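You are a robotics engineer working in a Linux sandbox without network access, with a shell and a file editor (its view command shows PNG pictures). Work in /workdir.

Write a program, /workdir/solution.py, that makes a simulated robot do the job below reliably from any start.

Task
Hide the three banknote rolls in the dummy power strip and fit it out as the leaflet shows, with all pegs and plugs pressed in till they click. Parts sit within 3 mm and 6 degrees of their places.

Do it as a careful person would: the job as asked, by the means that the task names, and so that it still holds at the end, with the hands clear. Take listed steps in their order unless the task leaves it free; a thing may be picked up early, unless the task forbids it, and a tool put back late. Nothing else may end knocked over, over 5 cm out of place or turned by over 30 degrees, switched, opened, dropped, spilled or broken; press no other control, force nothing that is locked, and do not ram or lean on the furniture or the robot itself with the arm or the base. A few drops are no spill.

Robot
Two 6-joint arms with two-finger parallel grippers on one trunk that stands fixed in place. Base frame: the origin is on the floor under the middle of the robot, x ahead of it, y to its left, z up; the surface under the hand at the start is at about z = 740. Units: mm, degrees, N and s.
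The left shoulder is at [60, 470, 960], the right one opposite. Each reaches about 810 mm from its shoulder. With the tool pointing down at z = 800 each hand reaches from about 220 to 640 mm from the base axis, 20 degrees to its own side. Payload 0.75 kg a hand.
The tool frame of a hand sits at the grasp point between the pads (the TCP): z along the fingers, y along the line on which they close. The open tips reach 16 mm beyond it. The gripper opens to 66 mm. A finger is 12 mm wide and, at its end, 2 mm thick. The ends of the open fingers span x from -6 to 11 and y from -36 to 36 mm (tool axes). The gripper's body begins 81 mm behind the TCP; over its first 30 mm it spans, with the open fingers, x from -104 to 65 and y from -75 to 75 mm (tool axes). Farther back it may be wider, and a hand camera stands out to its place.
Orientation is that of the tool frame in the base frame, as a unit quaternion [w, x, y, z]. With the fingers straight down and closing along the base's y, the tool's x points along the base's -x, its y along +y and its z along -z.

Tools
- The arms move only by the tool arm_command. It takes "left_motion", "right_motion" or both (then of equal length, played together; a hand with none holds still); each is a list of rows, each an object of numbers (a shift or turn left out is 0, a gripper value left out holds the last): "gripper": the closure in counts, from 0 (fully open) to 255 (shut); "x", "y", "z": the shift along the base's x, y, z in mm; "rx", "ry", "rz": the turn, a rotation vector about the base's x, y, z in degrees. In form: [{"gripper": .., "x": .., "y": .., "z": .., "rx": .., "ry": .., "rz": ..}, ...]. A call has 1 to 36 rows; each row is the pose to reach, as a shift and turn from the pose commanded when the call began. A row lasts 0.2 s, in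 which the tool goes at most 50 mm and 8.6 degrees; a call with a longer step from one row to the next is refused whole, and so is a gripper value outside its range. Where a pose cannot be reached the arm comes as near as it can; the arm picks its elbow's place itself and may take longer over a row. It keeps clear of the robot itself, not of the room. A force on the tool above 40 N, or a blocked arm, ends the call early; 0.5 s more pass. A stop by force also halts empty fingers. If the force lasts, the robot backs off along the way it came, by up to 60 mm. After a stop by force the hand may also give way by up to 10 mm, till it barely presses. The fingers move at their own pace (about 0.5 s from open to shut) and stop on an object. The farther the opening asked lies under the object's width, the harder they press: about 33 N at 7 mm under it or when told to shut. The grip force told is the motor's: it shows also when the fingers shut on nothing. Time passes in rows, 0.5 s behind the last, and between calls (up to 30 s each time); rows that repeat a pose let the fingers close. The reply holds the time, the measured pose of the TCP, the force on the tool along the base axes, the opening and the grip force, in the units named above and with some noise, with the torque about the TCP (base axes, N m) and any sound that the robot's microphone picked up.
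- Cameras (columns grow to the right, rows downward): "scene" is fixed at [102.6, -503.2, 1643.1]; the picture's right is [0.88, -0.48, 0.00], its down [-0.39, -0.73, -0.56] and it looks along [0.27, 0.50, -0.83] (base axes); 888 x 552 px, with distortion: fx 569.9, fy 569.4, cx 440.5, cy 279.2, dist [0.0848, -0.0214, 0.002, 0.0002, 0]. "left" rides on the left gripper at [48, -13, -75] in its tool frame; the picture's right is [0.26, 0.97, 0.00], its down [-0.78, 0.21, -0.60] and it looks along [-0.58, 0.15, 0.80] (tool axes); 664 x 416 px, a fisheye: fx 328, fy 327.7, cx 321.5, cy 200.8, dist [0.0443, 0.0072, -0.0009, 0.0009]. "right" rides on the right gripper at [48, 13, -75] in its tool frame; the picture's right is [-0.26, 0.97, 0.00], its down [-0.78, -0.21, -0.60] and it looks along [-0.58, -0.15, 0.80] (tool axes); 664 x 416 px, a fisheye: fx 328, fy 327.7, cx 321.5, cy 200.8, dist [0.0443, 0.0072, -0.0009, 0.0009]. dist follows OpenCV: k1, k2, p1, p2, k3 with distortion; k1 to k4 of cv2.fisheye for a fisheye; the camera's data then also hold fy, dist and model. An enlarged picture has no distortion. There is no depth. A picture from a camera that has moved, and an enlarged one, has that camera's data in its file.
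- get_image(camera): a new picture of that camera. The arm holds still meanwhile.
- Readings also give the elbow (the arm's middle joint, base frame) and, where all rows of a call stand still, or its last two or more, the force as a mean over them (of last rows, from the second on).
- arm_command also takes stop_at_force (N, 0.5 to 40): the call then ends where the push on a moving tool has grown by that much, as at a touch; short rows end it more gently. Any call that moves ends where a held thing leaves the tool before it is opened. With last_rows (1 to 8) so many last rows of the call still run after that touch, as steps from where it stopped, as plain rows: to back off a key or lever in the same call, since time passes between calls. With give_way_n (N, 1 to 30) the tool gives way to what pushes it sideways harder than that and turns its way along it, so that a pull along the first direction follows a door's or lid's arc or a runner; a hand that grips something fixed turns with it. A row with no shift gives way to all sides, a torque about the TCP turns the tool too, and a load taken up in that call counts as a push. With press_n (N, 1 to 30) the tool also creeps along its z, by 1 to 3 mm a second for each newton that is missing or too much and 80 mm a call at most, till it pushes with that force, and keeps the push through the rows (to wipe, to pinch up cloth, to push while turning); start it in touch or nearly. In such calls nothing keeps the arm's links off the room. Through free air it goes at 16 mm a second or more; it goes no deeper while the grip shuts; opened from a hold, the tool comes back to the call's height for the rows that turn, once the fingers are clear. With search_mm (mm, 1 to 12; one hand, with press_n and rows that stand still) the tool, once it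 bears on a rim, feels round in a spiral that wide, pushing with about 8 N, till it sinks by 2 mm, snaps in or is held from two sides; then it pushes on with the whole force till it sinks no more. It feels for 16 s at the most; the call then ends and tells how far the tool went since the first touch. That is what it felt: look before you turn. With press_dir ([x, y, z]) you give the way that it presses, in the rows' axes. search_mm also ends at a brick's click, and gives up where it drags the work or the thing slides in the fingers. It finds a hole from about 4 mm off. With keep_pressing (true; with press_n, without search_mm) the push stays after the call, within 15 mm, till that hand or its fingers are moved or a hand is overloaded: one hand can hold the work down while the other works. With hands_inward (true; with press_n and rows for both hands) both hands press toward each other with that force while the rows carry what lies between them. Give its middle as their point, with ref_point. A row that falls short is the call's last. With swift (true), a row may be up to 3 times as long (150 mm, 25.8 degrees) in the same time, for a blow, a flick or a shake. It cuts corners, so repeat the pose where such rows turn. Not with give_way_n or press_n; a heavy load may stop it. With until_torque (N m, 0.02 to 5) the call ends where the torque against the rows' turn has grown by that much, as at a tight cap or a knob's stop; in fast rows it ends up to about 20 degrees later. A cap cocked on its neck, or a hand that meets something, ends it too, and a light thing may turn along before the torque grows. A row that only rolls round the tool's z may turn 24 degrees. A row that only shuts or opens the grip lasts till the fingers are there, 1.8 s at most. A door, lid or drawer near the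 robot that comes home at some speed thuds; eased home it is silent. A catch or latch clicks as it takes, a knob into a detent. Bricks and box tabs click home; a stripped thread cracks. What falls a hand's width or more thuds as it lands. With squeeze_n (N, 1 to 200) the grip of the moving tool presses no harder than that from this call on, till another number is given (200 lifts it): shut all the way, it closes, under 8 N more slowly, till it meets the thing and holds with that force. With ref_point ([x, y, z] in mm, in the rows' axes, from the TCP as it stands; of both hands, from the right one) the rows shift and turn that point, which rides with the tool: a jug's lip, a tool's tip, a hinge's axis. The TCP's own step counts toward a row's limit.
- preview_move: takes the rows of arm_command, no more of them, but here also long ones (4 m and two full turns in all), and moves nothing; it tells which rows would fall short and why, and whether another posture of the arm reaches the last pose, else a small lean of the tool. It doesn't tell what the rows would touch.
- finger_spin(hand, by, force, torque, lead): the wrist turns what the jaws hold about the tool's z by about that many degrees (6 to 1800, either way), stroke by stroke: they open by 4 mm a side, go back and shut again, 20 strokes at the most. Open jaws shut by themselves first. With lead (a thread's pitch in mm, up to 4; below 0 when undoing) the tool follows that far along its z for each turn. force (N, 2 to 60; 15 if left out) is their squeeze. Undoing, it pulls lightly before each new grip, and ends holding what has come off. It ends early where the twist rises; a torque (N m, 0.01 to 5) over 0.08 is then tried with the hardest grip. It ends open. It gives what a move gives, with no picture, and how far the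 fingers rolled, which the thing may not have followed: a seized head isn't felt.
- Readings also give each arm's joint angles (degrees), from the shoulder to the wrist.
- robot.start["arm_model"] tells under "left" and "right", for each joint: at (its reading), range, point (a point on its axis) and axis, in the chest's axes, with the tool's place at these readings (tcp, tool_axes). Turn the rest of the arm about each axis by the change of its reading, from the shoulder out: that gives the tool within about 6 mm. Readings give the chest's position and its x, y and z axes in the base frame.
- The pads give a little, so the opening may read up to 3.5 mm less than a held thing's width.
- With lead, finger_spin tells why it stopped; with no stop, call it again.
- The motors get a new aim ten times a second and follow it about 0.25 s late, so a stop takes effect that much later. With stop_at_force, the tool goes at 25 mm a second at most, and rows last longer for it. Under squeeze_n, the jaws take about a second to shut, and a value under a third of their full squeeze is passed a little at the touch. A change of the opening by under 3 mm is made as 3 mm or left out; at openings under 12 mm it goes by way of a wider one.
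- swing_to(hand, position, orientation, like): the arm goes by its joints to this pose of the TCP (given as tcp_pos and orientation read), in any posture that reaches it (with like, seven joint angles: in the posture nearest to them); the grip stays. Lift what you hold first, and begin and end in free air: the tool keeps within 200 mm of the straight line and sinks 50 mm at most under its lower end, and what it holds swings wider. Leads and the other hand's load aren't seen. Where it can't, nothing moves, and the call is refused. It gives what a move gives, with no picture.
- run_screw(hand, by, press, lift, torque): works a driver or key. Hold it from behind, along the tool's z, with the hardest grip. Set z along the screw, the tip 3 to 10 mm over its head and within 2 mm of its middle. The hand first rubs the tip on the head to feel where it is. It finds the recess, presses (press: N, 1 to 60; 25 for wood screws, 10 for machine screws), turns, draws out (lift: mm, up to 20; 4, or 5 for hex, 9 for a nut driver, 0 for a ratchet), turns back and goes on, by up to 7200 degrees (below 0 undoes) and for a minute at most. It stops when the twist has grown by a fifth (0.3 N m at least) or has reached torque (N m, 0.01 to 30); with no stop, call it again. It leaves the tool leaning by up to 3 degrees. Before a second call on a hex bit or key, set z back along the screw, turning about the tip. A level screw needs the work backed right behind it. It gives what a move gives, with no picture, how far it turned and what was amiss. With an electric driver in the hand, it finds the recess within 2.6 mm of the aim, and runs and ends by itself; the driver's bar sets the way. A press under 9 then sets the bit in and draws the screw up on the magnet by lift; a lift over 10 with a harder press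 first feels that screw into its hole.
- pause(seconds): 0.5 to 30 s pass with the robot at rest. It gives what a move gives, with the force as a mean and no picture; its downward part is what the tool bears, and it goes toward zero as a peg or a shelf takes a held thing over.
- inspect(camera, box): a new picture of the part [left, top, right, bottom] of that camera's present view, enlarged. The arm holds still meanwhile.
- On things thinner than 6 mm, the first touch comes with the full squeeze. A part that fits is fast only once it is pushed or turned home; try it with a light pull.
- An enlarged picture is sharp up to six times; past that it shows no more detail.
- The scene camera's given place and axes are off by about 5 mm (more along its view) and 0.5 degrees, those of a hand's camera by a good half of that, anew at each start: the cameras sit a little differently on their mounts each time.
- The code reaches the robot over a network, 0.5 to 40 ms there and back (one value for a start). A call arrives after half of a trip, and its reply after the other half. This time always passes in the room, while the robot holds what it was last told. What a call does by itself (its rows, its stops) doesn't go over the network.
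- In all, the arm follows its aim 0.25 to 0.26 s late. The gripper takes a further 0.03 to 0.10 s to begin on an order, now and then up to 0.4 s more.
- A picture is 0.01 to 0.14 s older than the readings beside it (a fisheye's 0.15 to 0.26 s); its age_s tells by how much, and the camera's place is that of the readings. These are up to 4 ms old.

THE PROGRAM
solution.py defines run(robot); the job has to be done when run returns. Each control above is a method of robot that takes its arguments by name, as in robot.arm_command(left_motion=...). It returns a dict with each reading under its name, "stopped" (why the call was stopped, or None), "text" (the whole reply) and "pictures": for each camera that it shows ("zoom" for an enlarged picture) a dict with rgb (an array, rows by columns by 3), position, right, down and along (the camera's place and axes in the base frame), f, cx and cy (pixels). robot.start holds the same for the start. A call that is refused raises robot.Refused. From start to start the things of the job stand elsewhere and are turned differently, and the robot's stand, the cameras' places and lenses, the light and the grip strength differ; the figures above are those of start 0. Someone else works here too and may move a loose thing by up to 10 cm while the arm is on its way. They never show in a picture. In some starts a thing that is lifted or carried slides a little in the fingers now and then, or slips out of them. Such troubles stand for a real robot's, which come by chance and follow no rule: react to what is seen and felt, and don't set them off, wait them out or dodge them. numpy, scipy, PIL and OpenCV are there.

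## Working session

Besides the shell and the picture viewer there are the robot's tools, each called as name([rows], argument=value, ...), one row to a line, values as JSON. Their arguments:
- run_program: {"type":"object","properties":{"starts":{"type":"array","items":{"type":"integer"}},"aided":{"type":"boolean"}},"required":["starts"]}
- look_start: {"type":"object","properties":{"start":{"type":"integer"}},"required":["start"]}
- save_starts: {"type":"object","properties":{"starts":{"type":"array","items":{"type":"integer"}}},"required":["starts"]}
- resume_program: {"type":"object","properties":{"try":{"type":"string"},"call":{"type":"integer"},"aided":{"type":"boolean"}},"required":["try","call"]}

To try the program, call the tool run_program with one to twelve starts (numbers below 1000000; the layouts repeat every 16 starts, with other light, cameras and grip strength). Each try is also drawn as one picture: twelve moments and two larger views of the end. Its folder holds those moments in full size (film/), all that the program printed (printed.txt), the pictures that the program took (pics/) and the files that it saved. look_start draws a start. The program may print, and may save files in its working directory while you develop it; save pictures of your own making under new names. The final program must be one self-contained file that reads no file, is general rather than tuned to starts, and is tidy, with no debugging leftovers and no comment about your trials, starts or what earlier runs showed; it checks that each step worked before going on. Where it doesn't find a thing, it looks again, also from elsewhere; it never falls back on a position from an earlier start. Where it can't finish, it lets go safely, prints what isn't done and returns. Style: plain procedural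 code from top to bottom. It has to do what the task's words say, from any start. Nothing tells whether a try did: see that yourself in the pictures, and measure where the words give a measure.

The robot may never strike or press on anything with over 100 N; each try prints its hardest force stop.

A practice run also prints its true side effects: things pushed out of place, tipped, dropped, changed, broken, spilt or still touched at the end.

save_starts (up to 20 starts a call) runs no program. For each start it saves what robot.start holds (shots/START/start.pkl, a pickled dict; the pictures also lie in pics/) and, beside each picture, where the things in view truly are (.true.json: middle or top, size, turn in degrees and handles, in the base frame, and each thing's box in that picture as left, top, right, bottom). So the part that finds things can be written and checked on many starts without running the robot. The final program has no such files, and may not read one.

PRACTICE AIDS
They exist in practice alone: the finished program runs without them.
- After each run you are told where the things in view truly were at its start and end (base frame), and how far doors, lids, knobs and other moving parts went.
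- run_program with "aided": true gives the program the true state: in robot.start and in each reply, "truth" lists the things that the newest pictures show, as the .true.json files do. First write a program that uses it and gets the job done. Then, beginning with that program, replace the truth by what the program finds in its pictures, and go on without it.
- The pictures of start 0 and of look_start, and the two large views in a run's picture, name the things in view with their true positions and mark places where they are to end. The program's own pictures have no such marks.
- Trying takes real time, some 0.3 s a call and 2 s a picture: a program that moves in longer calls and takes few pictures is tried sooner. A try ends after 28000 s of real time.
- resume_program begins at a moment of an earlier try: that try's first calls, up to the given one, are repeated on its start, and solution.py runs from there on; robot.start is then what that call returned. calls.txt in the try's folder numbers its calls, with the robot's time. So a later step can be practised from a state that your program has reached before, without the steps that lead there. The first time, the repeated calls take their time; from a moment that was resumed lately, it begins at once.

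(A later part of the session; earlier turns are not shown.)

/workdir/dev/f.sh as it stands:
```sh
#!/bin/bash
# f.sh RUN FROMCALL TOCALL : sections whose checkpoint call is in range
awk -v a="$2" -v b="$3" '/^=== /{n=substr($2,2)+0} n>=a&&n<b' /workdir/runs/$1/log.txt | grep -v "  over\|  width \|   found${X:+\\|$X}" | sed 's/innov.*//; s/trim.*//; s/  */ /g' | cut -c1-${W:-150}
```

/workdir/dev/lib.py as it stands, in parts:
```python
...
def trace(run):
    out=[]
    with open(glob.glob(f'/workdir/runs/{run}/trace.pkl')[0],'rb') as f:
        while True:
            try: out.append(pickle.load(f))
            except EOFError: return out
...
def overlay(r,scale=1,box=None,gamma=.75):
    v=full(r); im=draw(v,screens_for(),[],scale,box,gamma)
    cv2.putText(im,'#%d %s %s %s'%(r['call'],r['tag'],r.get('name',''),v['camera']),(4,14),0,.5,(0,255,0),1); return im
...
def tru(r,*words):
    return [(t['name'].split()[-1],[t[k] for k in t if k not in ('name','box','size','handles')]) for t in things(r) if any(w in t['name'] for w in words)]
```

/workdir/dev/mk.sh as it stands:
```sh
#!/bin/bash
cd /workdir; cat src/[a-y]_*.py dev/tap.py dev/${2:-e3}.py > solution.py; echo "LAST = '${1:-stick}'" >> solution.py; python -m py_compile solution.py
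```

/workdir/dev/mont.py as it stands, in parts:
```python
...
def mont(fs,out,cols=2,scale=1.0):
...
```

resume_program(try="028_start9", call=1050, aided=true)

```text
start 9: the program ran to its end; ended at 2109 s after 152 calls; force stops 0; side effects: none; picture: runs/038_start9/film.png
truly, at the start (base frame, mm): blue banknote roll middle [618.0, 345.0, 759.0], turned 0.0 degrees; blue banknote roll middle [558.0, 345.0, 759.0], turned 0.0 degrees; blue banknote roll middle [498.0, 345.0, 759.0], turned 0.0 degrees; socket deck middle [485.0, 100.0, 756.0], turned -90.0 degrees; switch insert middle [394.0, 374.0, 762.0], turned 6.0 degrees; red socket insert middle [538.0, 480.0, 760.0], turned 60.0 degrees; yellow socket insert middle [762.0, 402.0, 752.0], turned -134.0 degrees; green socket insert middle [384.0, 474.0, 760.0], turned 3.0 degrees; blue socket insert middle [416.0, 308.0, 760.0], turned 88.0 degrees; face frame middle [393.0, 100.0, 754.0], turned -90.0 degrees; locking peg middle [452.0, -300.0, 757.0], turned 160.0 degrees; locking peg middle [518.0, -251.0, 757.0], turned 81.0 degrees; phone charger middle [689.0, -214.0, 753.0], turned -10.0 degrees; mains adaptor middle [632.0, -280.0, 764.0], turned 54.0 degrees; night light middle [598.0, -93.0, 769.0], turned -175.0 degrees; mosquito repeller middle [348.0, -263.0, 768.0], turned 175.0 degrees
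truly, at the end (base frame, mm): socket deck middle [577.0, 100.0, 782.0], turned -90.0 degrees; switch insert middle [577.0, 208.0, 797.0], turned 90.0 degrees; red socket insert middle [577.0, 154.0, 795.0], turned -90.0 degrees; yellow socket insert middle [577.0, 100.0, 795.0], turned 90.0 degrees; blue socket insert middle [577.0, -8.0, 795.0], turned -90.0 degrees; face frame middle [577.0, 100.0, 796.0], turned -90.0 degrees; locking peg middle [577.0, 248.0, 791.0], turned 109.0 degrees; locking peg middle [578.0, -48.0, 792.0], turned -119.0 degrees; phone charger middle [577.0, 155.0, 819.0], turned -90.0 degrees; mains adaptor middle [577.0, 101.0, 822.0], turned 90.0 degrees; night light middle [577.0, 46.0, 819.0], turned -90.0 degrees; mosquito repeller middle [577.0, -9.0, 813.0], turned -90.0 degrees; usb lamp middle [577.0, 154.0, 866.0], turned -90.0 degrees
The rolls are hidden and the power strip is fitted out.
```

```bash
cd /workdir/dev; grep " push \|heard\|stopped\|off seat\|SETBACK\|UNDONE\|thumb" ../runs/038_start9/log.txt | sed 's/  */ /g; s/: the force on.*measured one//; s/\.0\([],]\)/\1/g' | cut -c1-170 | tail -58
```

```text
 off seat [-234.27 -252.51 -39.24 73.2 63.25 63.17] 0
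 push 4 -0.0 before: read [-26.48 -15.44 10.9 ] off [ 1.63 0.93 11.55] [ 1.98 -2.11 -0.13]
 push 8 -0.0 before: read [-22.79 -12.09 8.81] off [ 0.36 -0.12 8.37] [-0.19 -0.15 -0.18]
 push 12 -0.0 before: read [-19.87 -9.87 12.52] off [ 0.09 -0.76 4.9 ] [-0.19 -0.05 -0. ]
 push 15 -0.0 before: read [ 9.8 4.33 14.51] off [ 0.21 -0.68 3.67] [ 0.09 -0.29 0.11]
 push 18 -0.0 before: read [22.8 11.2 13.8] off [ 0.03 -1.12 1.08] [-0.12 -0.39 -0.13]
 #1096 arm_command None ['heard: snap']
 push 20 -0.0 before: read [26.64 14.56 16.27] off [-0.97 -1.76 -0.91] [-0.11 -0.6 -0.43]
 off seat [-0.58 -0.12 -2.05 -0.03 -0.19 -0.22] 1
 off seat [-169.83 -418.14 -85.79 1.03 0.16 2.13] 0
 off seat [-160.86 -152.8 -89.4 71.77 -73.05 -66.68] 0
 push 4 -0.0 before: read [-16.48 5.93 6.1 ] off [ 1.54 -0.35 6.35] [-0.11 1.05 1.04]
 push 8 -0.0 before: read [20.03 -6.57 -0.58] off [-0.8 0.51 5.57] [ 0.32 0. -0.24]
 push 12 -0.0 before: read [ 6.9 -1.97 12.14] off [-0.79 0.79 3.76] [ 0.11 -0.15 -0.11]
 #1189 arm_command None ['heard: snap']
 push 15 -0.0 before: read [-12.77 3.91 12.26] off [-0.36 1.05 -0.28] [ 0.23 0.3 -0.03]
 off seat [0.01 0.02 0.58 0.21 0.36 0.07] 1
UNDONE [] setbacks 2
```

```bash
cd /workdir/dev; ./mk.sh x e9 && echo ok; tail -3 ../solution.py
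```

```text
ok
    say('UNDONE', [n for n, p in PARTS.items() if not p['seated']], 'setbacks', ROBOT['setbacks'])
    checkpoint('end')
LAST = 'x'
```

run_program(starts=[104,105,12,14,25,8], aided=true)

```text
start 104: the program ran to its end; ended at 1915 s after 1067 calls; force stops 0; side effects: none; picture: runs/039_start104/film.png
truly, at the start (base frame, mm): blue banknote roll middle [568.0, 295.0, 759.0], turned 0.0 degrees; blue banknote roll middle [508.0, 295.0, 759.0], turned 0.0 degrees; blue banknote roll middle [448.0, 295.0, 759.0], turned 0.0 degrees; socket deck middle [435.0, 50.0, 756.0], turned -90.0 degrees; switch insert middle [332.0, 439.0, 762.0], turned -112.0 degrees; red socket insert middle [412.0, 376.0, 760.0], turned 113.0 degrees; yellow socket insert middle [679.0, 359.0, 752.0], turned -27.0 degrees; green socket insert middle [402.0, 454.0, 760.0], turned 60.0 degrees; blue socket insert middle [542.0, 446.0, 760.0], turned 154.0 degrees; face frame middle [345.0, 80.0, 754.0], turned -93.0 degrees; locking peg middle [367.0, -119.0, 757.0], turned 161.0 degrees; locking peg middle [317.0, -275.0, 757.0], turned 101.0 degrees; phone charger middle [570.0, -312.0, 761.0], turned -86.0 degrees; mains adaptor middle [433.0, -347.0, 764.0], turned -43.0 degrees; night light middle [529.0, -209.0, 768.0], turned 119.0 degrees; mosquito repeller middle [427.0, -163.0, 768.0], turned -40.0 degrees
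truly, at the end (base frame, mm): socket deck middle [529.0, 49.0, 782.0], turned -90.0 degrees; switch insert middle [528.0, 157.0, 797.0], turned -90.0 degrees; red socket insert middle [528.0, 103.0, 795.0], turned -90.0 degrees; yellow socket insert middle [529.0, 49.0, 795.0], turned -91.0 degrees; green socket insert middle [529.0, -5.0, 795.0], turned 91.0 degrees; blue socket insert middle [529.0, -59.0, 795.0], turned 90.0 degrees; face frame middle [529.0, 49.0, 796.0], turned -90.0 degrees; locking peg middle [529.0, -98.0, 791.0], turned -101.0 degrees; locking peg middle [529.0, 198.0, 792.0], turned 80.0 degrees; phone charger middle [528.0, 104.0, 818.0], turned 90.0 degrees; mains adaptor middle [529.0, 50.0, 822.0], turned 89.0 degrees; night light middle [529.0, -5.0, 819.0], turned -89.0 degrees; mosquito repeller middle [529.0, -60.0, 813.0], turned -90.0 degrees; usb lamp middle [528.0, 104.0, 866.0], turned -90.0 degrees
The rolls are hidden and the power strip is fitted out.

start 105: the program ran to its end; ended at 2476 s after 1391 calls; force stops 4, the hardest at 48 N; side effects: none; picture: runs/039_start105/film.png
truly, at the start (base frame, mm): blue banknote roll middle [618.0, 345.0, 759.0], turned 0.0 degrees; blue banknote roll middle [558.0, 345.0, 759.0], turned 0.0 degrees; blue banknote roll middle [498.0, 345.0, 759.0], turned 0.0 degrees; socket deck middle [485.0, 100.0, 756.0], turned -90.0 degrees; switch insert middle [394.0, 374.0, 762.0], turned 6.0 degrees; red socket insert middle [538.0, 480.0, 760.0], turned 60.0 degrees; yellow socket insert middle [762.0, 402.0, 752.0], turned -134.0 degrees; green socket insert middle [384.0, 474.0, 760.0], turned 3.0 degrees; blue socket insert middle [416.0,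 308.0, 760.0], turned 88.0 degrees; face frame middle [393.0, 100.0, 754.0], turned -90.0 degrees; locking peg middle [452.0, -300.0, 757.0], turned 160.0 degrees; locking peg middle [518.0, -251.0, 757.0], turned 81.0 degrees; phone charger middle [689.0, -214.0, 753.0], turned -10.0 degrees; mains adaptor middle [632.0, -280.0, 764.0], turned 54.0 degrees; night light middle [598.0, -93.0, 769.0], turned -175.0 degrees; mosquito repeller middle [348.0, -263.0, 768.0], turned 175.0 degrees
truly, at the end (base frame, mm): socket deck middle [577.0, 101.0, 782.0], turned -90.0 degrees; switch insert middle [577.0, 209.0, 797.0], turned 90.0 degrees; red socket insert middle [576.0, 155.0, 795.0], turned -90.0 degrees; yellow socket insert middle [577.0, 101.0, 795.0], turned -90.0 degrees; green socket insert middle [577.0, 47.0, 795.0], turned -90.0 degrees; blue socket insert middle [577.0, -7.0, 795.0], turned -90.0 degrees; face frame middle [577.0, 101.0, 796.0], turned -90.0 degrees; locking peg middle [577.0, -48.0, 792.0], turned -101.0 degrees; locking peg middle [577.0, 248.0, 791.0], turned 87.0 degrees; phone charger middle [576.0, 156.0, 818.0], turned -90.0 degrees; mains adaptor middle [577.0, 101.0, 821.0], turned 90.0 degrees; night light middle [577.0, 46.0, 819.0], turned 90.0 degrees; mosquito repeller middle [577.0, -7.0, 812.0], turned 90.0 degrees; usb lamp middle [576.0, 156.0, 866.0], turned -91.0 degrees
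repeller: the fingers did not get round it
repeller: the fingers did not get round it
repeller: the fingers did not get round it
repeller: the fingers did not get round it
repeller: it slipped out of the fingers
repeller: the fingers did not get round it
backing off: it slipped out of the fingers
repeller: the fingers did not get round it
backing off: it slipped out of the fingers
repeller: the fingers did not get round it
repeller: it slipped out of the fingers
The rolls are hidden and the power strip is fitted out.

start 12: the program ran to its end; ended at 2137 s after 1277 calls; force stops 0; side effects: none; picture: runs/039_start12/film.png
truly, at the start (base frame, mm): blue banknote roll middle [518.0, 245.0, 759.0], turned 0.0 degrees; blue banknote roll middle [458.0, 245.0, 759.0], turned 0.0 degrees; blue banknote roll middle [398.0, 245.0, 759.0], turned 0.0 degrees; socket deck middle [385.0, 0.0, 756.0], turned -90.0 degrees; switch insert middle [281.0, 413.0, 762.0], turned -138.0 degrees; red socket insert middle [349.0, 319.0, 760.0], turned -57.0 degrees; yellow socket insert middle [520.0, 332.0, 760.0], turned 82.0 degrees; green socket insert middle [553.0, 405.0, 760.0], turned -80.0 degrees; blue socket insert middle [443.0, 360.0, 760.0], turned -90.0 degrees; face frame middle [293.0, 0.0, 754.0], turned -90.0 degrees; locking peg middle [350.0, -356.0, 757.0], turned 124.0 degrees; locking peg middle [381.0, -324.0, 757.0], turned 14.0 degrees; phone charger middle [483.0, -387.0, 761.0], turned 162.0 degrees; mains adaptor middle [417.0, -401.0, 764.0], turned -111.0 degrees; night light middle [605.0, -237.0, 760.0], turned 4.0 degrees; mosquito repeller middle [430.0, -279.0, 768.0], turned 173.0 degrees
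truly, at the end (base frame, mm): socket deck middle [478.0, 1.0, 782.0], turned -90.0 degrees; switch insert middle [479.0, 109.0, 797.0], turned 90.0 degrees; red socket insert middle [478.0, 55.0, 795.0], turned 90.0 degrees; yellow socket insert middle [478.0, 1.0, 795.0], turned 90.0 degrees; green socket insert middle [478.0, -53.0, 795.0], turned -91.0 degrees; blue socket insert middle [478.0, -107.0, 795.0], turned -90.0 degrees; face frame middle [478.0, 1.0, 796.0], turned -90.0 degrees; locking peg middle [478.0, -148.0, 791.0], turned -60.0 degrees; locking peg middle [479.0, 148.0, 791.0], turned 114.0 degrees; phone charger middle [478.0, 54.0, 818.0], turned -90.0 degrees; mains adaptor middle [478.0, 1.0, 821.0], turned 90.0 degrees; night light middle [478.0, -53.0, 819.0], turned 89.0 degrees; mosquito repeller middle [478.0, -107.0, 812.0], turned -90.0 degrees; usb lamp middle [478.0, 54.0, 866.0], turned 90.0 degrees
yellow socket: it slid in the fingers
night light: it slipped out of the fingers
repeller: it slid in the fingers
repeller: it does not go into its seat
repeller: it does not go into its seat
The rolls are hidden and the power strip is fitted out.

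start 14: the program ran to its end; ended at 2031 s after 1166 calls; force stops 0; side effects: none; picture: runs/039_start14/film.png
truly, at the start (base frame, mm): blue banknote roll middle [618.0, 245.0, 759.0], turned 0.0 degrees; blue banknote roll middle [558.0, 245.0, 759.0], turned 0.0 degrees; blue banknote roll middle [498.0, 245.0, 759.0], turned 0.0 degrees; socket deck middle [485.0, 0.0, 756.0], turned -90.0 degrees; switch insert middle [381.0, 231.0, 762.0], turned 52.0 degrees; red socket insert middle [478.0, 319.0, 760.0], turned 12.0 degrees; yellow socket insert middle [614.0, 349.0, 760.0], turned -160.0 degrees; green socket insert middle [355.0, 333.0, 760.0], turned -149.0 degrees; blue socket insert middle [542.0, 406.0, 760.0], turned 109.0 degrees; face frame middle [393.0, 0.0, 754.0], turned -90.0 degrees; locking peg middle [451.0, -197.0, 757.0], turned -167.0 degrees; locking peg middle [338.0, -121.0, 751.0], turned 142.0 degrees; phone charger middle [575.0, -308.0, 761.0], turned 161.0 degrees; mains adaptor middle [639.0, -391.0, 764.0], turned -117.0 degrees; night light middle [701.0, -274.0, 761.0], turned 42.0 degrees; mosquito repeller middle [505.0, -376.0, 768.0], turned -17.0 degrees
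truly, at the end (base frame, mm): socket deck middle [577.0, -1.0, 782.0], turned -90.0 degrees; switch insert middle [577.0, 107.0, 797.0], turned -90.0 degrees; red socket insert middle [577.0, 53.0, 795.0], turned 90.0 degrees; yellow socket insert middle [577.0, -1.0, 795.0], turned -90.0 degrees; green socket insert middle [577.0, -55.0, 795.0], turned -90.0 degrees; blue socket insert middle [577.0, -109.0, 795.0], turned 90.0 degrees; face frame middle [577.0, -1.0, 796.0], turned -90.0 degrees; locking peg middle [577.0, 147.0, 791.0], turned 111.0 degrees; locking peg middle [577.0, -149.0, 792.0], turned -112.0 degrees; phone charger middle [577.0, 53.0, 818.0], turned 90.0 degrees; mains adaptor middle [577.0, -1.0, 821.0], turned 90.0 degrees; night light middle [577.0, -55.0, 819.0], turned -90.0 degrees; mosquito repeller middle [577.0, -110.0, 813.0], turned -90.0 degrees; usb lamp middle [577.0, 54.0, 866.0], turned 90.0 degrees
red socket: it slid in the fingers
blue socket: it slid in the fingers
frame: it is not where it was
left peg: the fingers did not get round it
repeller: it slid in the fingers
The rolls are hidden and the power strip is fitted out.

start 25: the program ran to its end; ended at 2033 s after 1174 calls; force stops 1, the hardest at 40 N; side effects: none; picture: runs/039_start25/film.png
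truly, at the start (base frame, mm): blue banknote roll middle [618.0, 345.0, 759.0], turned 0.0 degrees; blue banknote roll middle [558.0, 345.0, 759.0], turned 0.0 degrees; blue banknote roll middle [498.0, 345.0, 759.0], turned 0.0 degrees; socket deck middle [485.0, 100.0, 756.0], turned -90.0 degrees; switch insert middle [394.0, 374.0, 762.0], turned 6.0 degrees; red socket insert middle [538.0, 480.0, 760.0], turned 60.0 degrees; yellow socket insert middle [762.0, 402.0, 752.0], turned -134.0 degrees; green socket insert middle [384.0, 474.0, 760.0], turned 3.0 degrees; blue socket insert middle [416.0, 308.0, 760.0], turned 88.0 degrees; face frame middle [393.0, 100.0, 754.0], turned -90.0 degrees; locking peg middle [452.0, -300.0, 757.0], turned 160.0 degrees; locking peg middle [518.0, -251.0, 757.0], turned 81.0 degrees; phone charger middle [689.0, -214.0, 753.0], turned -10.0 degrees; mains adaptor middle [632.0, -280.0, 764.0], turned 54.0 degrees; night light middle [598.0, -93.0, 769.0], turned -175.0 degrees; mosquito repeller middle [348.0, -263.0, 768.0], turned 175.0 degrees
truly, at the end (base frame, mm): socket deck middle [577.0, 100.0, 782.0], turned -90.0 degrees; switch insert middle [577.0, 208.0, 797.0], turned 90.0 degrees; red socket insert middle [576.0, 154.0, 795.0], turned -90.0 degrees; yellow socket insert middle [577.0, 100.0, 795.0], turned 90.0 degrees; green socket insert middle [577.0, 46.0, 795.0], turned -90.0 degrees; blue socket insert middle [576.0, -8.0, 795.0], turned -90.0 degrees; face frame middle [577.0, 100.0, 796.0], turned -90.0 degrees; locking peg middle [577.0, 248.0, 791.0], turned 112.0 degrees; locking peg middle [577.0, -48.0, 791.0], turned -119.0 degrees; phone charger middle [576.0, 154.0, 818.0], turned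 -90.0 degrees; mains adaptor middle [577.0, 101.0, 822.0], turned 90.0 degrees; night light middle [577.0, 47.0, 819.0], turned 90.0 degrees; mosquito repeller middle [576.0, -8.0, 813.0], turned -90.0 degrees; usb lamp middle [577.0, 155.0, 866.0], turned -90.0 degrees
The rolls are hidden and the power strip is fitted out.

start 8: the program ran to its end; ended at 1878 s after 1088 calls; force stops 0; side effects: none; picture: runs/039_start8/film.png
truly, at the start (base frame, mm): blue banknote roll middle [568.0, 295.0, 759.0], turned 0.0 degrees; blue banknote roll middle [508.0, 295.0, 759.0], turned 0.0 degrees; blue banknote roll middle [448.0, 295.0, 759.0], turned 0.0 degrees; socket deck middle [435.0, 50.0, 756.0], turned -90.0 degrees; switch insert middle [332.0, 439.0, 762.0], turned -112.0 degrees; red socket insert middle [412.0, 376.0, 760.0], turned 113.0 degrees; yellow socket insert middle [679.0, 359.0, 752.0], turned -27.0 degrees; green socket insert middle [402.0, 454.0, 760.0], turned 60.0 degrees; blue socket insert middle [542.0, 446.0, 760.0], turned 154.0 degrees; face frame middle [345.0, 80.0, 754.0], turned -93.0 degrees; locking peg middle [367.0, -119.0, 757.0], turned 161.0 degrees; locking peg middle [317.0, -275.0, 757.0], turned 101.0 degrees; phone charger middle [570.0, -312.0, 761.0], turned -86.0 degrees; mains adaptor middle [433.0, -347.0, 764.0], turned -43.0 degrees; night light middle [529.0, -209.0, 768.0], turned 119.0 degrees; mosquito repeller middle [427.0, -163.0, 768.0], turned -40.0 degrees
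truly, at the end (base frame, mm): socket deck middle [529.0, 50.0, 782.0], turned -90.0 degrees; switch insert middle [529.0, 158.0, 797.0], turned 90.0 degrees; red socket insert middle [528.0, 104.0, 795.0], turned -90.0 degrees; yellow socket insert middle [529.0, 49.0, 795.0], turned -90.0 degrees; green socket insert middle [529.0, -4.0, 795.0], turned 91.0 degrees; blue socket insert middle [529.0, -58.0, 795.0], turned 90.0 degrees; face frame middle [529.0, 50.0, 796.0], turned -90.0 degrees; locking peg middle [529.0, 198.0, 791.0], turned 80.0 degrees; phone charger middle [528.0, 104.0, 818.0], turned 90.0 degrees; mains adaptor middle [529.0, 50.0, 821.0], turned 90.0 degrees; night light middle [529.0, -5.0, 819.0], turned -89.0 degrees; mosquito repeller middle [529.0, -58.0, 813.0], turned -90.0 degrees; usb lamp middle [528.0, 104.0, 866.0], turned 89.0 degrees
deck: the fingers did not get round it
The rolls are hidden and the power strip is fitted out.
```

```bash
cd /workdir/dev; cat > t15.py <<'EOF'
import glob,re,collections,sys
import numpy as np
rows=collections.defaultdict(list)
for f in sorted(glob.glob('/workdir/runs/%s_start*/log.txt'%sys.argv[1])):
    part=None; kind='held'; cur=None
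    for l in open(f):
        if l.startswith('==='): part=' '.join(l.split('clock')[0].split()[2:])
        elif 'thumb' in l: kind='thumb '+l.split()[1]+' '+l.split()[2]
        elif ' place ' in l: kind='held'
        elif ' push ' in l:
            fz=float(l.split()[1])
            if fz==4: cur=dict(f=f.split('/')[-2],kind=kind,snap=False,stop=False,force=0); rows[part].append(cur)
            if not cur['snap']: cur['force']=fz
        elif cur is not None and '#' in l and 'arm_command' in l:
            if 'snap' in l: cur['snap']=True
            if 'passed its limit' in l: cur['stop']=True
        elif 'off seat' in l: cur=None
for p,rs in rows.items():
    print(p,[(r['kind'][0],r['force'],'snap' if r['snap'] else '-','STOP' if r['stop'] else '') for r in rs])
EOF
python t15.py 039 | tr -d "'"; grep -n "^=== " ../runs/039_start105/log.txt | tail -8 | cut -c1-60
```

```text
left peg [(h, 20.0, snap, ), (h, 18.0, snap, ), (h, 21.0, snap, ), (h, 18.0, snap, ), (h, 18.0, snap, ), (h, 20.0, snap, )]
right peg [(h, 15.0, snap, ), (h, 21.0, snap, ), (h, 20.0, snap, ), (h, 20.0, snap, ), (h, 18.0, snap, ), (h, 18.0, snap, )]
adaptor [(h, 18.0, snap, ), (h, 21.0, snap, ), (h, 18.0, snap, ), (h, 21.0, snap, ), (h, 18.0, snap, ), (h, 18.0, snap, )]
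charger [(h, 15.0, snap, ), (h, 15.0, snap, ), (h, 12.0, snap, ), (h, 12.0, snap, ), (h, 12.0, snap, ), (h, 15.0, snap, )]
repeller [(h, 18.0, snap, ), (h, 22.0, snap, STOP), (h, 15.0, snap, ), (h, 15.0, snap, ), (h, 21.0, -, STOP), (t, 15.0, snap, ), (h, 18.0, snap, )]
night light [(h, 18.0, snap, ), (h, 15.0, snap, ), (h, 15.0, snap, ), (h, 20.0, snap, ), (h, 15.0, snap, ), (h, 18.0, snap, )]
stick [(h, 15.0, snap, ), (h, 15.0, snap, ), (h, 12.0, snap, ), (h, 12.0, snap, ), (h, 15.0, snap, ), (h, 12.0, snap, )]
434:=== #655 right peg clock 1122.3 cpu 96.02
476:=== #711 repeller clock 1242.5 cpu 110.44
582:=== #879 night light clock 1541.4 cpu 131.69
638:=== #970 adaptor clock 1700.3 cpu 142.03
699:=== #1062 charger clock 1843.0 cpu 147.45
762:=== #1178 repeller clock 2071.1 cpu 159.84
840:=== #1302 stick clock 2309.1 cpu 179.16
899:=== #1391 end clock 2476.4 cpu 189.5
```

```bash
cd /workdir/dev; W=210 X=" push " ./f.sh 039_start105 711 879 | sed 's/: the force on.*measured one//' | head -110
```

```text
=== #711 repeller clock 1242.5 cpu 110.44
repeller 0 1242.5
 close repeller 0.92 1.0
 off seat [-234.98 -254.69 -39.41 72.41 63.43 62.34] 0
 plan 5.27 8 30 [('right', ([ 0.1 , 0.7 , -0.71]))] [-235.07 -361.42 19.63]
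 there repeller 0.94 0.88
 there repeller 0.89 0.89
 #725 arm_command stopped in row 3 (right hand) []
 miss 10.46 [([ -6.55, -4.56, -16.7 , -3.33, 1.75, 1.49])]
 SETBACK the fingers did not get round it
repeller 1 1271.1
 close repeller 0.91 1.0
 off seat [-229.51 -248.08 -39.29 72.42 62.84 61.7 ] 0
 plan 5.65 4 30 [('right', ([ 0.11, 0.7 , -0.71]))] [-229.6 -354.81 19.75]
 there repeller 0.94 0.81
 there repeller 0.87 0.89
 #735 arm_command stopped in row 3 (right hand) []
 miss 8.51 [([ -5.48, -3.55, -13.61, -2.26, 1.85, 0.97])]
 SETBACK the fingers did not get round it
repeller 2 1292.9
 close repeller 0.91 1.0
 off seat [-220.8 -240.52 -39.28 73.97 60.74 59.93] 0
 plan 5.94 2 30 [('right', ([-0.13, -0.63, -0.77]))] [-220.88 -347.25 19.76]
 there repeller 0.89 0.91
 there repeller 0.86 1.01
 #746 arm_command stopped in row 2 (right hand) []
 miss 7.72 [([ -3.24, -5.05, -13.22, -1. , 1.04, -1.01])]
 SETBACK the fingers did not get round it
repeller 3 1313.8
 close repeller 0.84 1.0
 off seat [-219.64 -241.21 -39.24 73.56 60.14 59.68] 0
 plan 7.19 8 40 [('right', ([-0.08, 0.02, -1. ]))] [-219.73 -347.94 19.8 ]
 there repeller 1.0 0.84
 there repeller 1.0 0.87
 miss 0.56 [([ 0.43, 0.15, 0.01, 0.23, -0.46, -0.05])]
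 widths [38.8] 40
 grip right 0.95 0.95 [0.16 0.14 0.09 0.33 0.26 0.55]
 place False 8 0.0
 grip right 0.98 0.98 [-0.05 -0.03 0.14 -0.01 -0.05 -0.23]
 grip right 1.0 1.0 [-0. -0. 0.02 -0.05 0.03 -0.09]
 grip right 0.98 0.98 [-0.01 -0. -0.01 -0. -0.01 -0.03]
repeller 4 1358.5
 close repeller 0.87 1.0
 off seat [-148.86 -63.93 -39.24 -90.44 -1.46 0.32] 0
 plan 5.57 8 30 [('right', ([ 0.7 , 0.01, -0.71]))] [-148.95 -170.66 19.8 ]
 there repeller 0.58 0.83
 there repeller 0.92 0.9
 miss 8.67 [([ 5.85, 4.3 , 13.21, 0.23, -0.4 , -0.46])]
 SETBACK the fingers did not get round it
repeller 5 1388.5
 close repeller 0.92 0.93
 off seat [-132.35 -66.58 -38.97 -87.21 -24.45 23.27] 0
 plan 6.24 8 30 [('right', ([ 0.61, 0.36, -0.71]))] [-132.44 -173.31 20.07]
 there repeller 0.59 0.88
 there repeller 0.92 0.91
 #807 arm_command stopped in row 4 (right hand): the held thing left the tool; the commanded pose is now the measured one []
 SETBACK it slipped out of the fingers
repeller 6 1416.7
 close repeller 0.85 1.0
 off seat [-125.41 -55.17 -40.39 -84.09 -36.21 34.71] 0
 plan 7.16 8 40 [('right', ([ 0.12, -0.11, -0.99]))] [-125.5 -161.9 18.66]
 there repeller 1.0 0.88
 there repeller 1.0 0.86
 miss 0.39 [([ 0.07, 0.02, -1.11, -0.13, 0.31, 0.17])]
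 widths [39.1] 40
 grip right 0.95 0.95 [-0.46 -0.2 -0.65 1.49 -2.26 -0.08]
 place False 8 0.0
 grip right 0.97 0.97 [ 0.03 -0.07 -0.1 0.05 -0.03 0.08]
 grip right 0.96 0.96 [ 0.12 -0.01 -0.05 -0.01 0.13 0.05]
 grip right 0.97 0.97 [ 0.12 0.03 -0.06 -0.03 0.15 0.04]
repeller 7 1467.9
 close repeller 0.9 0.94
 off seat [-138.38 -45.46 -39.45 81.75 -46.01 -47.03] 0
 plan 5.31 8 30 [('right', ([-0.35, 0.61, -0.71]))] [-138.47 -152.19 19.59]
 there repeller 0.56 0.89
 there repeller 0.9 0.97
 miss 3.4 [([-2.17, -0.73, -4.4 , -3.19, 1.93, 0.95])]
 SETBACK the fingers did not get round it
 #852 arm_command stopped in row 3 (right hand): the held thing left the tool; the commanded pose is now the measured one []
 SETBACK in back off it slipped out of the fingers
repeller 8 1495.3
 close repeller 0.91 1.0
 off seat [-147.09 -45.57 -39.32 83.97 -38.25 -39.37] 0
 plan 6.15 8 30 [('right', ([-0.46, 0.54, -0.71]))] [-147.18 -152.3 19.72]
 there repeller 0.6 0.93
 there repeller 0.92 0.95
 miss 4.0 [([-2.19, -1.4 , -5.68, -3.35, 2.02, 1.23])]
 SETBACK the fingers did not get round it
 #876 arm_command stopped in row 7 (right hand): the held thing left the tool; the commanded pose is now the measured one []
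 SETBACK in back off it slipped out of the fingers
```

```bash
cd /workdir/dev; export OMP_NUM_THREADS=1; sed -n '/^def plug_shape/,/^def stick_shape/p' ../src/b_parts.py; sed -n '244,256p' ../src/b_parts.py; cat > t21.py <<'EOF'
from lib import *
T=trace(sys.argv[1]); a,b=int(sys.argv[2]),int(sys.argv[3])
ims=[]
for r in T:
    if a<=r['call']<=b and r['view'] is not None:
        print(r['call'],r['tag'],tru(r,sys.argv[4])); ims.append(overlay(r))
cv2.imwrite('v.png',mont(ims[:9],3))
EOF
python t21.py 039_start105 711 746 repeller | cut -c1-200; cat mont.py
```

```text
def plug_shape(name):
    shape = new_shape()
    for side in (-1, 1):
        add_turned(shape, 0, 9.5 * side, [(-19, 0.8), (-17, 2), (0, 2)], 'grey', 1.5)
        add_ring(shape, 0, 9.5 * side, -19, 0.8, FOOT, pitch=1)
    if name == 'charger':
        add_box(shape, (-13, -18, 0), (13, 18, 42), 'white', 0.7)
        add_opening(shape, 0, 0, 2.75, 6.4, 42, 1.5)
    elif name == 'adaptor':
        add_box(shape, (-16, -21, 0), (16, 21, 48), 'black', 3)
    elif name == 'repeller':
        add_box(shape, (-19.7, -19.7, 0), (19.7, 19.7, 29.7), 'teal', 4)
    else:
        add_turned(shape, 0, 0, [(0, 20), (18, 20)], 'pink')
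        add_turned(shape, 0, 0, [(18, 19), (30, 18.6), (37.7, 14.3), (41.8, 6.5)], 'white')
        add_ring(shape, 0, 0, 0, 20, FOOT)
        add_ring(shape, 0, 0, 18, 20, pitch=4)
        add_ring(shape, 0, 0, 18.1, 18.9, HOLE, 1.6)
        for z, radius, slants in ((30, 18.6, (2, 29)), (37.7, 14.3, (29, 62)), (41.8, 6.5, (62, 90))):
            add_ring(shape, 0, 0, z, radius, slants, rounding=1.6)
        add_patch(shape, (-13, -13, 0), (13, 13, 0), -EZ, 'pink', 6)
        add_patch(shape, (-5, -5, 41.8), (5, 5, 41.8), EZ, 'white')
    return finished(shape)


def stick_shape():
    round_sites = [(z, turn(EZ, heading)[:3, 0], width, 0) for z, width in ((10, 40), (23, 38)) for heading in range(0, 180, 15)]
    for name, colour, rests, sites, socket in (
            ('charger', 'white', lying + [(180, 0)], box_sites([12, 23, 33], 26, 36, 42), 'red'),
            ('adaptor', 'black', lying + [(180, 0)], box_sites([14, 27, 38], 32, 42, 48), 'yellow'),
            ('night light', 'pink', [(93, roll) for roll in range(0, 180, 30)] + [(45, 0), (61, 90)], round_sites, 'green'),
            ('repeller', 'teal', lying + [(180, 0), (45, 0), (61, 90)], box_sites([12, 20], 40, 40, 30), 'blue')):
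        parts.append(new_part(name, plug_shape(name), [colour], rests, sites, 2, shift(0, 0, 23.5), socket + ' socket', 19, 1,
                              True, [shift(holder, 20) for holder in PLUG_HOLDERS]))
    stick_sites = box_sites([10, 18, 27, 36], 9, 17) + [(z, EY, 17, -3.5) for z in (10, 18, 27)]
    parts.append(new_part('stick', stick_shape(), ['purple'], lying, stick_sites, 2, shift(0, 0, 42), 'charger', 11, 1, True,
                          [shift(STICK_HOLDER)]))
    return {part['name']: part for part in parts}
713 at [('repeller', [[348.0, -263.0, 768.0], 176.0, 90, [748.0, 788.0]])]
715 watch [('repeller', [[348.0, -263.0, 768.0], 176.0, 90, [748.0, 788.0]])]
720 watch [('repeller', [[348.0, -263.0, 768.0], 176.0, 90, [748.0, 788.0]])]
729 at [('repeller', [[354.0, -256.0, 768.0], -11.0, 90, [748.0, 788.0]])]
731 watch [('repeller', [[354.0, -256.0, 768.0], -11.0, 90, [748.0, 788.0]])]
733 watch [('repeller', [[354.0, -256.0, 768.0], -11.0, 90, [748.0, 788.0]])]
739 at [('repeller', [[363.0, -248.0, 768.0], -9.0, 90, [748.0, 788.0]])]
741 watch [('repeller', [[363.0, -248.0, 768.0], -9.0, 90, [748.0, 788.0]])]
743 watch [('repeller', [[363.0, -248.0, 768.0], -9.0, 90, [748.0, 788.0]])]
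import cv2, numpy as np, sys
def mont(fs,out,cols=2,scale=1.0):
    ims=[cv2.imread(f) if isinstance(f,str) else f for f in fs]
    if scale!=1: ims=[cv2.resize(i,None,fx=scale,fy=scale,interpolation=cv2.INTER_AREA if scale<1 else cv2.INTER_CUBIC) for i in ims]
    H=max(i.shape[0] for i in ims); W=max(i.shape[1] for i in ims)
    rows=(len(ims)+cols-1)//cols
    o=np.zeros((rows*H,cols*W,3),np.uint8)
    for k,i in enumerate(ims):
        y,x=k//cols*H,k%cols*W
        o[y:y+i.shape[0],x:x+i.shape[1]]=i
        if isinstance(fs[k],str): cv2.putText(o,fs[k].split('/')[-1][:-4],(x+4,y+14),0,0.45,(0,255,255),1)
    cv2.imwrite(out,o)
if __name__=='__main__':
    mont(sys.argv[3:],'/workdir/dev/v.png',int(sys.argv[1]),float(sys.argv[2]))Traceback (most recent call last):
  File "/workdir/dev/t21.py", line 7, in <module>
    cv2.imwrite('v.png',mont(ims[:9],3))
                        ~~~~^^^^^^^^^^^
  File "/workdir/dev/mont.py", line 12, in mont
    cv2.imwrite(out,o)
    ~~~~~~~~~~~^^^^^^^
cv2.error: OpenCV(4.12.0) :-1: error: (-5:Bad argument) in function 'imwrite'
> Overload resolution failed:
>  - Expected 'filename' to be a str or path-like object
>  - Expected 'filename' to be a str or path-like object
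```

```bash
cd /workdir/dev; export OMP_NUM_THREADS=1; sed -i "s/cv2.imwrite('v.png',mont(ims\[:9\],3))/mont(ims[:9],'v.png',3,0.8)/" t21.py; python t21.py 039_start105 711 746 repeller >/dev/null; sed -n '/^def box_sites/,/^def new_part/p' ../src/b_parts.py; cat ../src/i_plan.py
```

```text
def box_sites(heights, across_x, across_y, tall=None):
    """Sites across the sides at these heights, and from end to end where the height is given."""
    ends = [(tall / 2, EZ, tall, 0), (tall / 2, -EZ, tall, 0)] if tall else []
    return [(z, line, width, 0) for z in heights for line, width in ((EX, across_x), (EY, across_y))] + ends


def new_parts():


# ---------------------------------------------------------------- choosing grasps
# A grasp is the tool's pose in the part's frame. Where no one grasp serves both to take a part and to seat it,
# the part is put down on the way, turned or within the other hand's reach, and taken anew.

ROOMS = (0, 2, 4, 8)
ROOM_COSTS = np.array([1.6, 0.7, 0.25, 0, np.inf])
RELAY_COST = 1.5


def grasps_of(part, skews=((0, 0),)):
    """The grasps (by kind and by the part's look-alike turns), their widths and their costs.

    A skew turns the jaws off the faces, about the tool's x and z.
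    """
    if skews not in part:
        found = []
        for (height, line, width, bite), angle in itertools.product(part['sites'], range(0, 360, 5 if len(skews) == 1 else 10)):
            sideways = unit(np.cross(line, EX if line[2] else EZ))
            grasp = frame(np.c_[sideways, line, np.cross(sideways, line)], height * EZ) @ turn(EY, angle) @ shift(0, 0, bite)
            points = apply(grasp @ shift(-PINCH), gripper_points(width + 3))
            points = points[length(points - part['middle']) < part['radius']]
            if not np.any(np.all(part['shape']['planes'] @ np.c_[points, np.ones(len(points))].T < 0, 1)):
                for about_x, about_z in skews:
                    skew = np.radians(np.hypot(about_x, about_z))
                    found.append((part['twins'] @ grasp @ turn(EX, about_x) @ turn(EZ, about_z) @ shift(-PINCH),
                                  round(width + (width * 0.4 + 6) * skew),
                                  abs(height - part['middle'][2]) / 60 + abs(line[2]) + 6 * skew - bite / 10))
        part[skews] = [np.array(column) for column in zip(*found)]
    return part[skews]


def room_maps(*but):
    heights = height_map(*but)
    return [widened(heights, room) for room in ROOMS]


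def tool_costs(hand, tools, widths, maps, rough=False, drop=0.0, slack=0):
    """For tool poses and the widths held: their costs, the room round the fingers and the height needed above them.

    With a drop, the tool may stay that much higher.
    """
    costs, grades, lifts = np.full(tools.shape[:-2], np.inf), np.full(tools.shape[:-2], -1), np.zeros(tools.shape[:-2])
    upright = (tools[..., 2, 2] < -0.35) & (np.abs(tools[..., 2, 1]) < 0.6 + slack / 60)
    costs[upright] = strain(hand, tools[upright], slack) + 1.2 * (1 + tools[upright][:, 2, 2]) + 3 * tools[upright][:, 2, 1] ** 2
    for width in np.unique(widths):
        points, chosen = gripper_points(width + 4, rough), np.isfinite(costs) & (widths == width)
        for grade, heights in enumerate(maps):
            lift = np.zeros(costs.shape)
            lift[chosen] = np.maximum(0, 1.2 - slack / 4 - headroom(heights, tools[chosen], points))
            chosen &= lift <= drop
            better = chosen & (ROOM_COSTS[grade] + 0.2 * lift < ROOM_COSTS[grades] + 0.2 * lifts)
            grades[better], lifts[better] = grade, lift[better]
    return costs + ROOM_COSTS[grades] + 0.2 * lifts, np.take(ROOMS, grades), lifts


def seat_pose(part):
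    """Where the part belongs, going by the true pose of the part under it once that is seated."""
    under = PARTS.get(part['under'])
    return part['seat'] if under is None else (under['pose'] if under['seated'] else seat_pose(under)) @ part['seat']


def seat_costs(part, hand, grasps, widths, maps, slack=0):
    tools = seat_pose(part) @ grasps
    costs, rooms, lifts = tool_costs(hand, tools, widths, maps, drop=part['drop'], slack=slack)
    sight = unit(tools[..., :3, :3] @ (ARM[hand]['camera'][:3, 3] - PINCH))
    tip_hidden = np.maximum(0, sight[..., 2] - 0.9) * part['name'].endswith('peg')
    return costs + 0.8 * (1 - sight[..., 2]) + 15 * tip_hidden, rooms, lifts


def free_spots(part, heights):
    """A few places on the board where there is room for the part."""
    points = grid(np.arange(-200, 60, 10), np.arange(-380, 381, 10), [0])
    free = cv2.distanceTransform((heights == 0).astype(np.uint8), cv2.DIST_L2, 5)[map_cells(points)] * CELL
    costs = length(points[:, :2] - ROBOT['stand'][:2, 3] - (380, 0)) - 3 * np.minimum(free, 55)
    costs[free < min(part['radius'] + 4, free.max())] = np.inf
    spots = []
    while len(spots) < 6 and np.isfinite(costs.min()):
        spots.append(points[np.argmin(costs)])
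        costs[length(points - spots[-1]) < 75] = np.inf
    return spots


def relay_poses(part, heights):
    """Poses in which the part can be put down on the way; a roll is laid in a pocket of the deck."""
    if part['name'].startswith('roll') and PARTS['deck']['pose'] is not None:
        return np.array([PARTS['deck']['pose'] @ shift(0, y, 16) @ turn(EZ, yaw) @ part['rests'][0]
                         for y in range(-135, 136, 54) for yaw in range(0, 360, 180)])
    rests = [rest for rest in part['rests'] if min(abs(rest[2, 2]), 1 - abs(rest[2, 2])) < 0.15]
    return np.array([shift(spot) @ turn(EZ, yaw) @ rest
                     for spot in free_spots(part, heights) for rest in rests for yaw in range(0, 360, 30)])


def relay_plan(part, maps):
    """The relay poses, the cost of going on from each, and each hand's cost of going on with each kind of grasp."""
    grasps, widths, own = grasps_of(part)
    to_seat = {hand: np.min([seat_costs(part, hand, grasps, widths[:, None], maps, slack)[0] + 2 * slack for slack in (0, 2)], (0, 2))
               for hand in HANDS}
    relays = relay_poses(part, maps[0]).astype(np.float32)
    grasps = grasps.astype(np.float32)
    there = {hand: np.concatenate([tool_costs(hand, some[:, None, None] @ grasps, widths[:, None], maps[2:3], True)[0].min(-1)
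                                   for some in np.array_split(relays, 6)]) - ROOM_COSTS[0] for hand in HANDS}
    holding = to_seat
    for _ in range(3):
        onward = RELAY_COST + np.min([there[hand] + own + holding[hand] for hand in HANDS], (0, 2))
        holding = {hand: np.minimum(to_seat[hand], np.min(there[hand] + onward[:, None], 0, initial=np.inf)) for hand in HANDS}
    return relays, onward, holding


def choose_grasp(part, due=True):
    """The grasp (by hand), the width and the finger room with which to take the part; None if there is no way.

    Where the part lies badly, the arm may go nearer its bounds, the jaws may be skew or the fingers may brush what is beside it.
    """
    maps = room_maps(part)
    holding = relay_plan(part, maps)[2]
    if due and np.isinf(list(holding.values())).all():
        return None
    skews = tuple((x, z) for x in (0, 14, -14) for z in (0, 13, -13, 25, -25) if abs(x) + abs(z) < 30)
    for slack, skew, brush in ((0, False, 0), (4, False, 0), (4, True, 0), (4, False, min(12, 4 * part['setbacks']))):
        grasps, widths, own = grasps_of(part, skews) if skew else grasps_of(part)
        to_take = [tool_costs(hand, part['pose'] @ grasps, widths[:, None] - brush, maps, slack=slack) for hand in HANDS]
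        totals = np.array([costs + brush + (own + (0 if skew else np.minimum(holding[hand], 50)))[:, None]
                           for hand, (costs, _, _) in zip(HANDS, to_take)])
        totals += part['setbacks'] * RANDOM.uniform(0, 0.4, totals.shape)
        k, kind, twin = np.unravel_index(np.argmin(totals), totals.shape)
        if totals.min() < 50:
            return {'grasps': {HANDS[k]: grasps[kind, twin]}, 'width': widths[kind], 'room': to_take[k][1][kind, twin] - brush,
                    'skew': skew, 'cost': totals.min()}
    return None


def choose_ends(part):
    """The grasps with which both hands carry a long part near its ends, to its seat or via a better place; None if there is no way."""
    maps, width, height = room_maps(part), np.array(58.0), part['points'][:, 2].max() - 3.5
    relays = [shift(spot) for spot in grid(range(-185, -79, 35), range(-80, 81, 40), [0])
              if headroom(maps[3], shift(spot), grid(range(-30, 31, 6), range(-162, 163, 6), [1])) > 0]
    choices = grid((108, 135, 153), range(0, -56, -5), (90, -90))
    grasps, costs = {}, {}
    for hand, side in SIDE.items():
        grasps[hand] = np.array([shift(0, side * y, height) @ turn(EX, side * lean) @ turn(EZ, yaw) @ DOWNWARD @ shift(-PINCH)
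                                 for y, lean, yaw in choices])
        own = 0.02 * np.maximum(0, 190 - side * (grasps[hand] @ (0, 0, -120, 1))[:, 1]) + 0.4 * (choices[:, 0] > 140)
        to_seat = np.min([seat_costs(part, hand, grasps[hand], width, maps, slack)[0] + 2 * slack for slack in (0, 2)], 0)
        there = [tool_costs(hand, relay @ grasps[hand], width, maps)[0] for relay in relays]
        onward = [to_seat] + [some + np.min(own + some + to_seat) for some in there]
        costs[hand] = own + tool_costs(hand, part['pose'] @ grasps[hand], width, maps, slack=4)[0] + np.array(onward)
    totals = sum(costs[hand].min(1) for hand in HANDS)
    k = np.argmin(totals)
    if totals[k] == np.inf:
        return None
    part['via'] = ([None] + relays)[k]
    return {'grasps': {hand: grasps[hand][np.argmin(costs[hand][k])] for hand in HANDS}, 'width': 58, 'room': 8, 'skew': False}


def any_place(part, hand, heights):
    """A free place to which the held part can be lowered, however it sits in the fingers."""
    tools = np.array([shift(spot) @ turn(EZ, yaw) @ turn(EY, tilt) @ DOWNWARD
                      for spot in free_spots(part, heights) for yaw in range(0, 360, 30) for tilt in range(-45, 46, 15)])
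    tools[:, 2, 3] += 1.5 - headroom(heights, tools, hand_points(hand))
    poses = tools @ ARM[hand]['grip']
    pose = poses[np.argmin(strain(hand, tools) + (poses @ np.r_[part['middle'], 1])[:, 2] / 5)]
    return {'pose': pose, 'seat': False, 'twin': frame(), 'room': 8, 'lift': 0}


def choose_place(part, due):
    """Where to put the held part: its pose, whether that is its seat, the finger room and the height to let go from."""
    if not part['sites']:
        direct = part['via'] is None
        return {'pose': part['last'] if direct else part['via'], 'seat': due and direct, 'twin': frame(), 'room': 8, 'lift': 0}
    hand, maps = holders(part)[0], room_maps()
    grasps, width = part['twins'] @ inverse(ARM[hand]['grip']), np.array(ARM[hand]['width'] + 1)
    relays, onward, _ = relay_plan(part, maps)
    seat = seat_costs(part, hand, grasps, width, maps, 4)
    relay = tool_costs(hand, relays[:, None] @ grasps, width, maps, drop=6, slack=4)
    costs, rooms, lifts = (np.vstack([a, b]) for a, b in zip(seat, relay))
    costs[0] += 0 if due else np.inf
    costs[1:] += np.minimum(onward, 50)[:, None] + 0.5 * relay[2]
    k, twin = np.unravel_index(np.argmin(costs), costs.shape)
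    if costs.min() == np.inf:
        return any_place(part, hand, maps[2])
    return {'pose': relays[k - 1], 'seat': k == 0, 'twin': part['twins'][twin], 'room': rooms[k, twin], 'lift': lifts[k, twin]}


def cost_after(part, earlier):
    """The cost of taking and seating the part once the earlier parts are in their seats."""
    if part['pose'] is None or part['seated']:
        return 0
    poses = [other['pose'] for other in earlier]
    for other in earlier:
        other['pose'] = other['pose'] if other['seated'] else seat_pose(other)
    plan = choose_grasp(part)
    for other, pose in zip(earlier, poses):
        other['pose'] = pose
    return 100 if plan is None else plan['cost']


def best_order(row):
    """The order in which the parts of a row of seats are least in each other's way."""
    if len(row) < 4:
        return row
    costs, totals = {}, {}
    for order in itertools.permutations(range(len(row))):
        keys = [(k, tuple(j for j in (k - 1, k + 1) if j in order[:n])) for n, k in enumerate(order)]
        for k, beside in set(keys) - set(costs):
            costs[k, beside] = cost_after(row[k], [row[j] for j in beside])
        totals[order] = sum(costs[key] for key in keys)
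    return [row[k] for k in min(totals, key=totals.get)]
```

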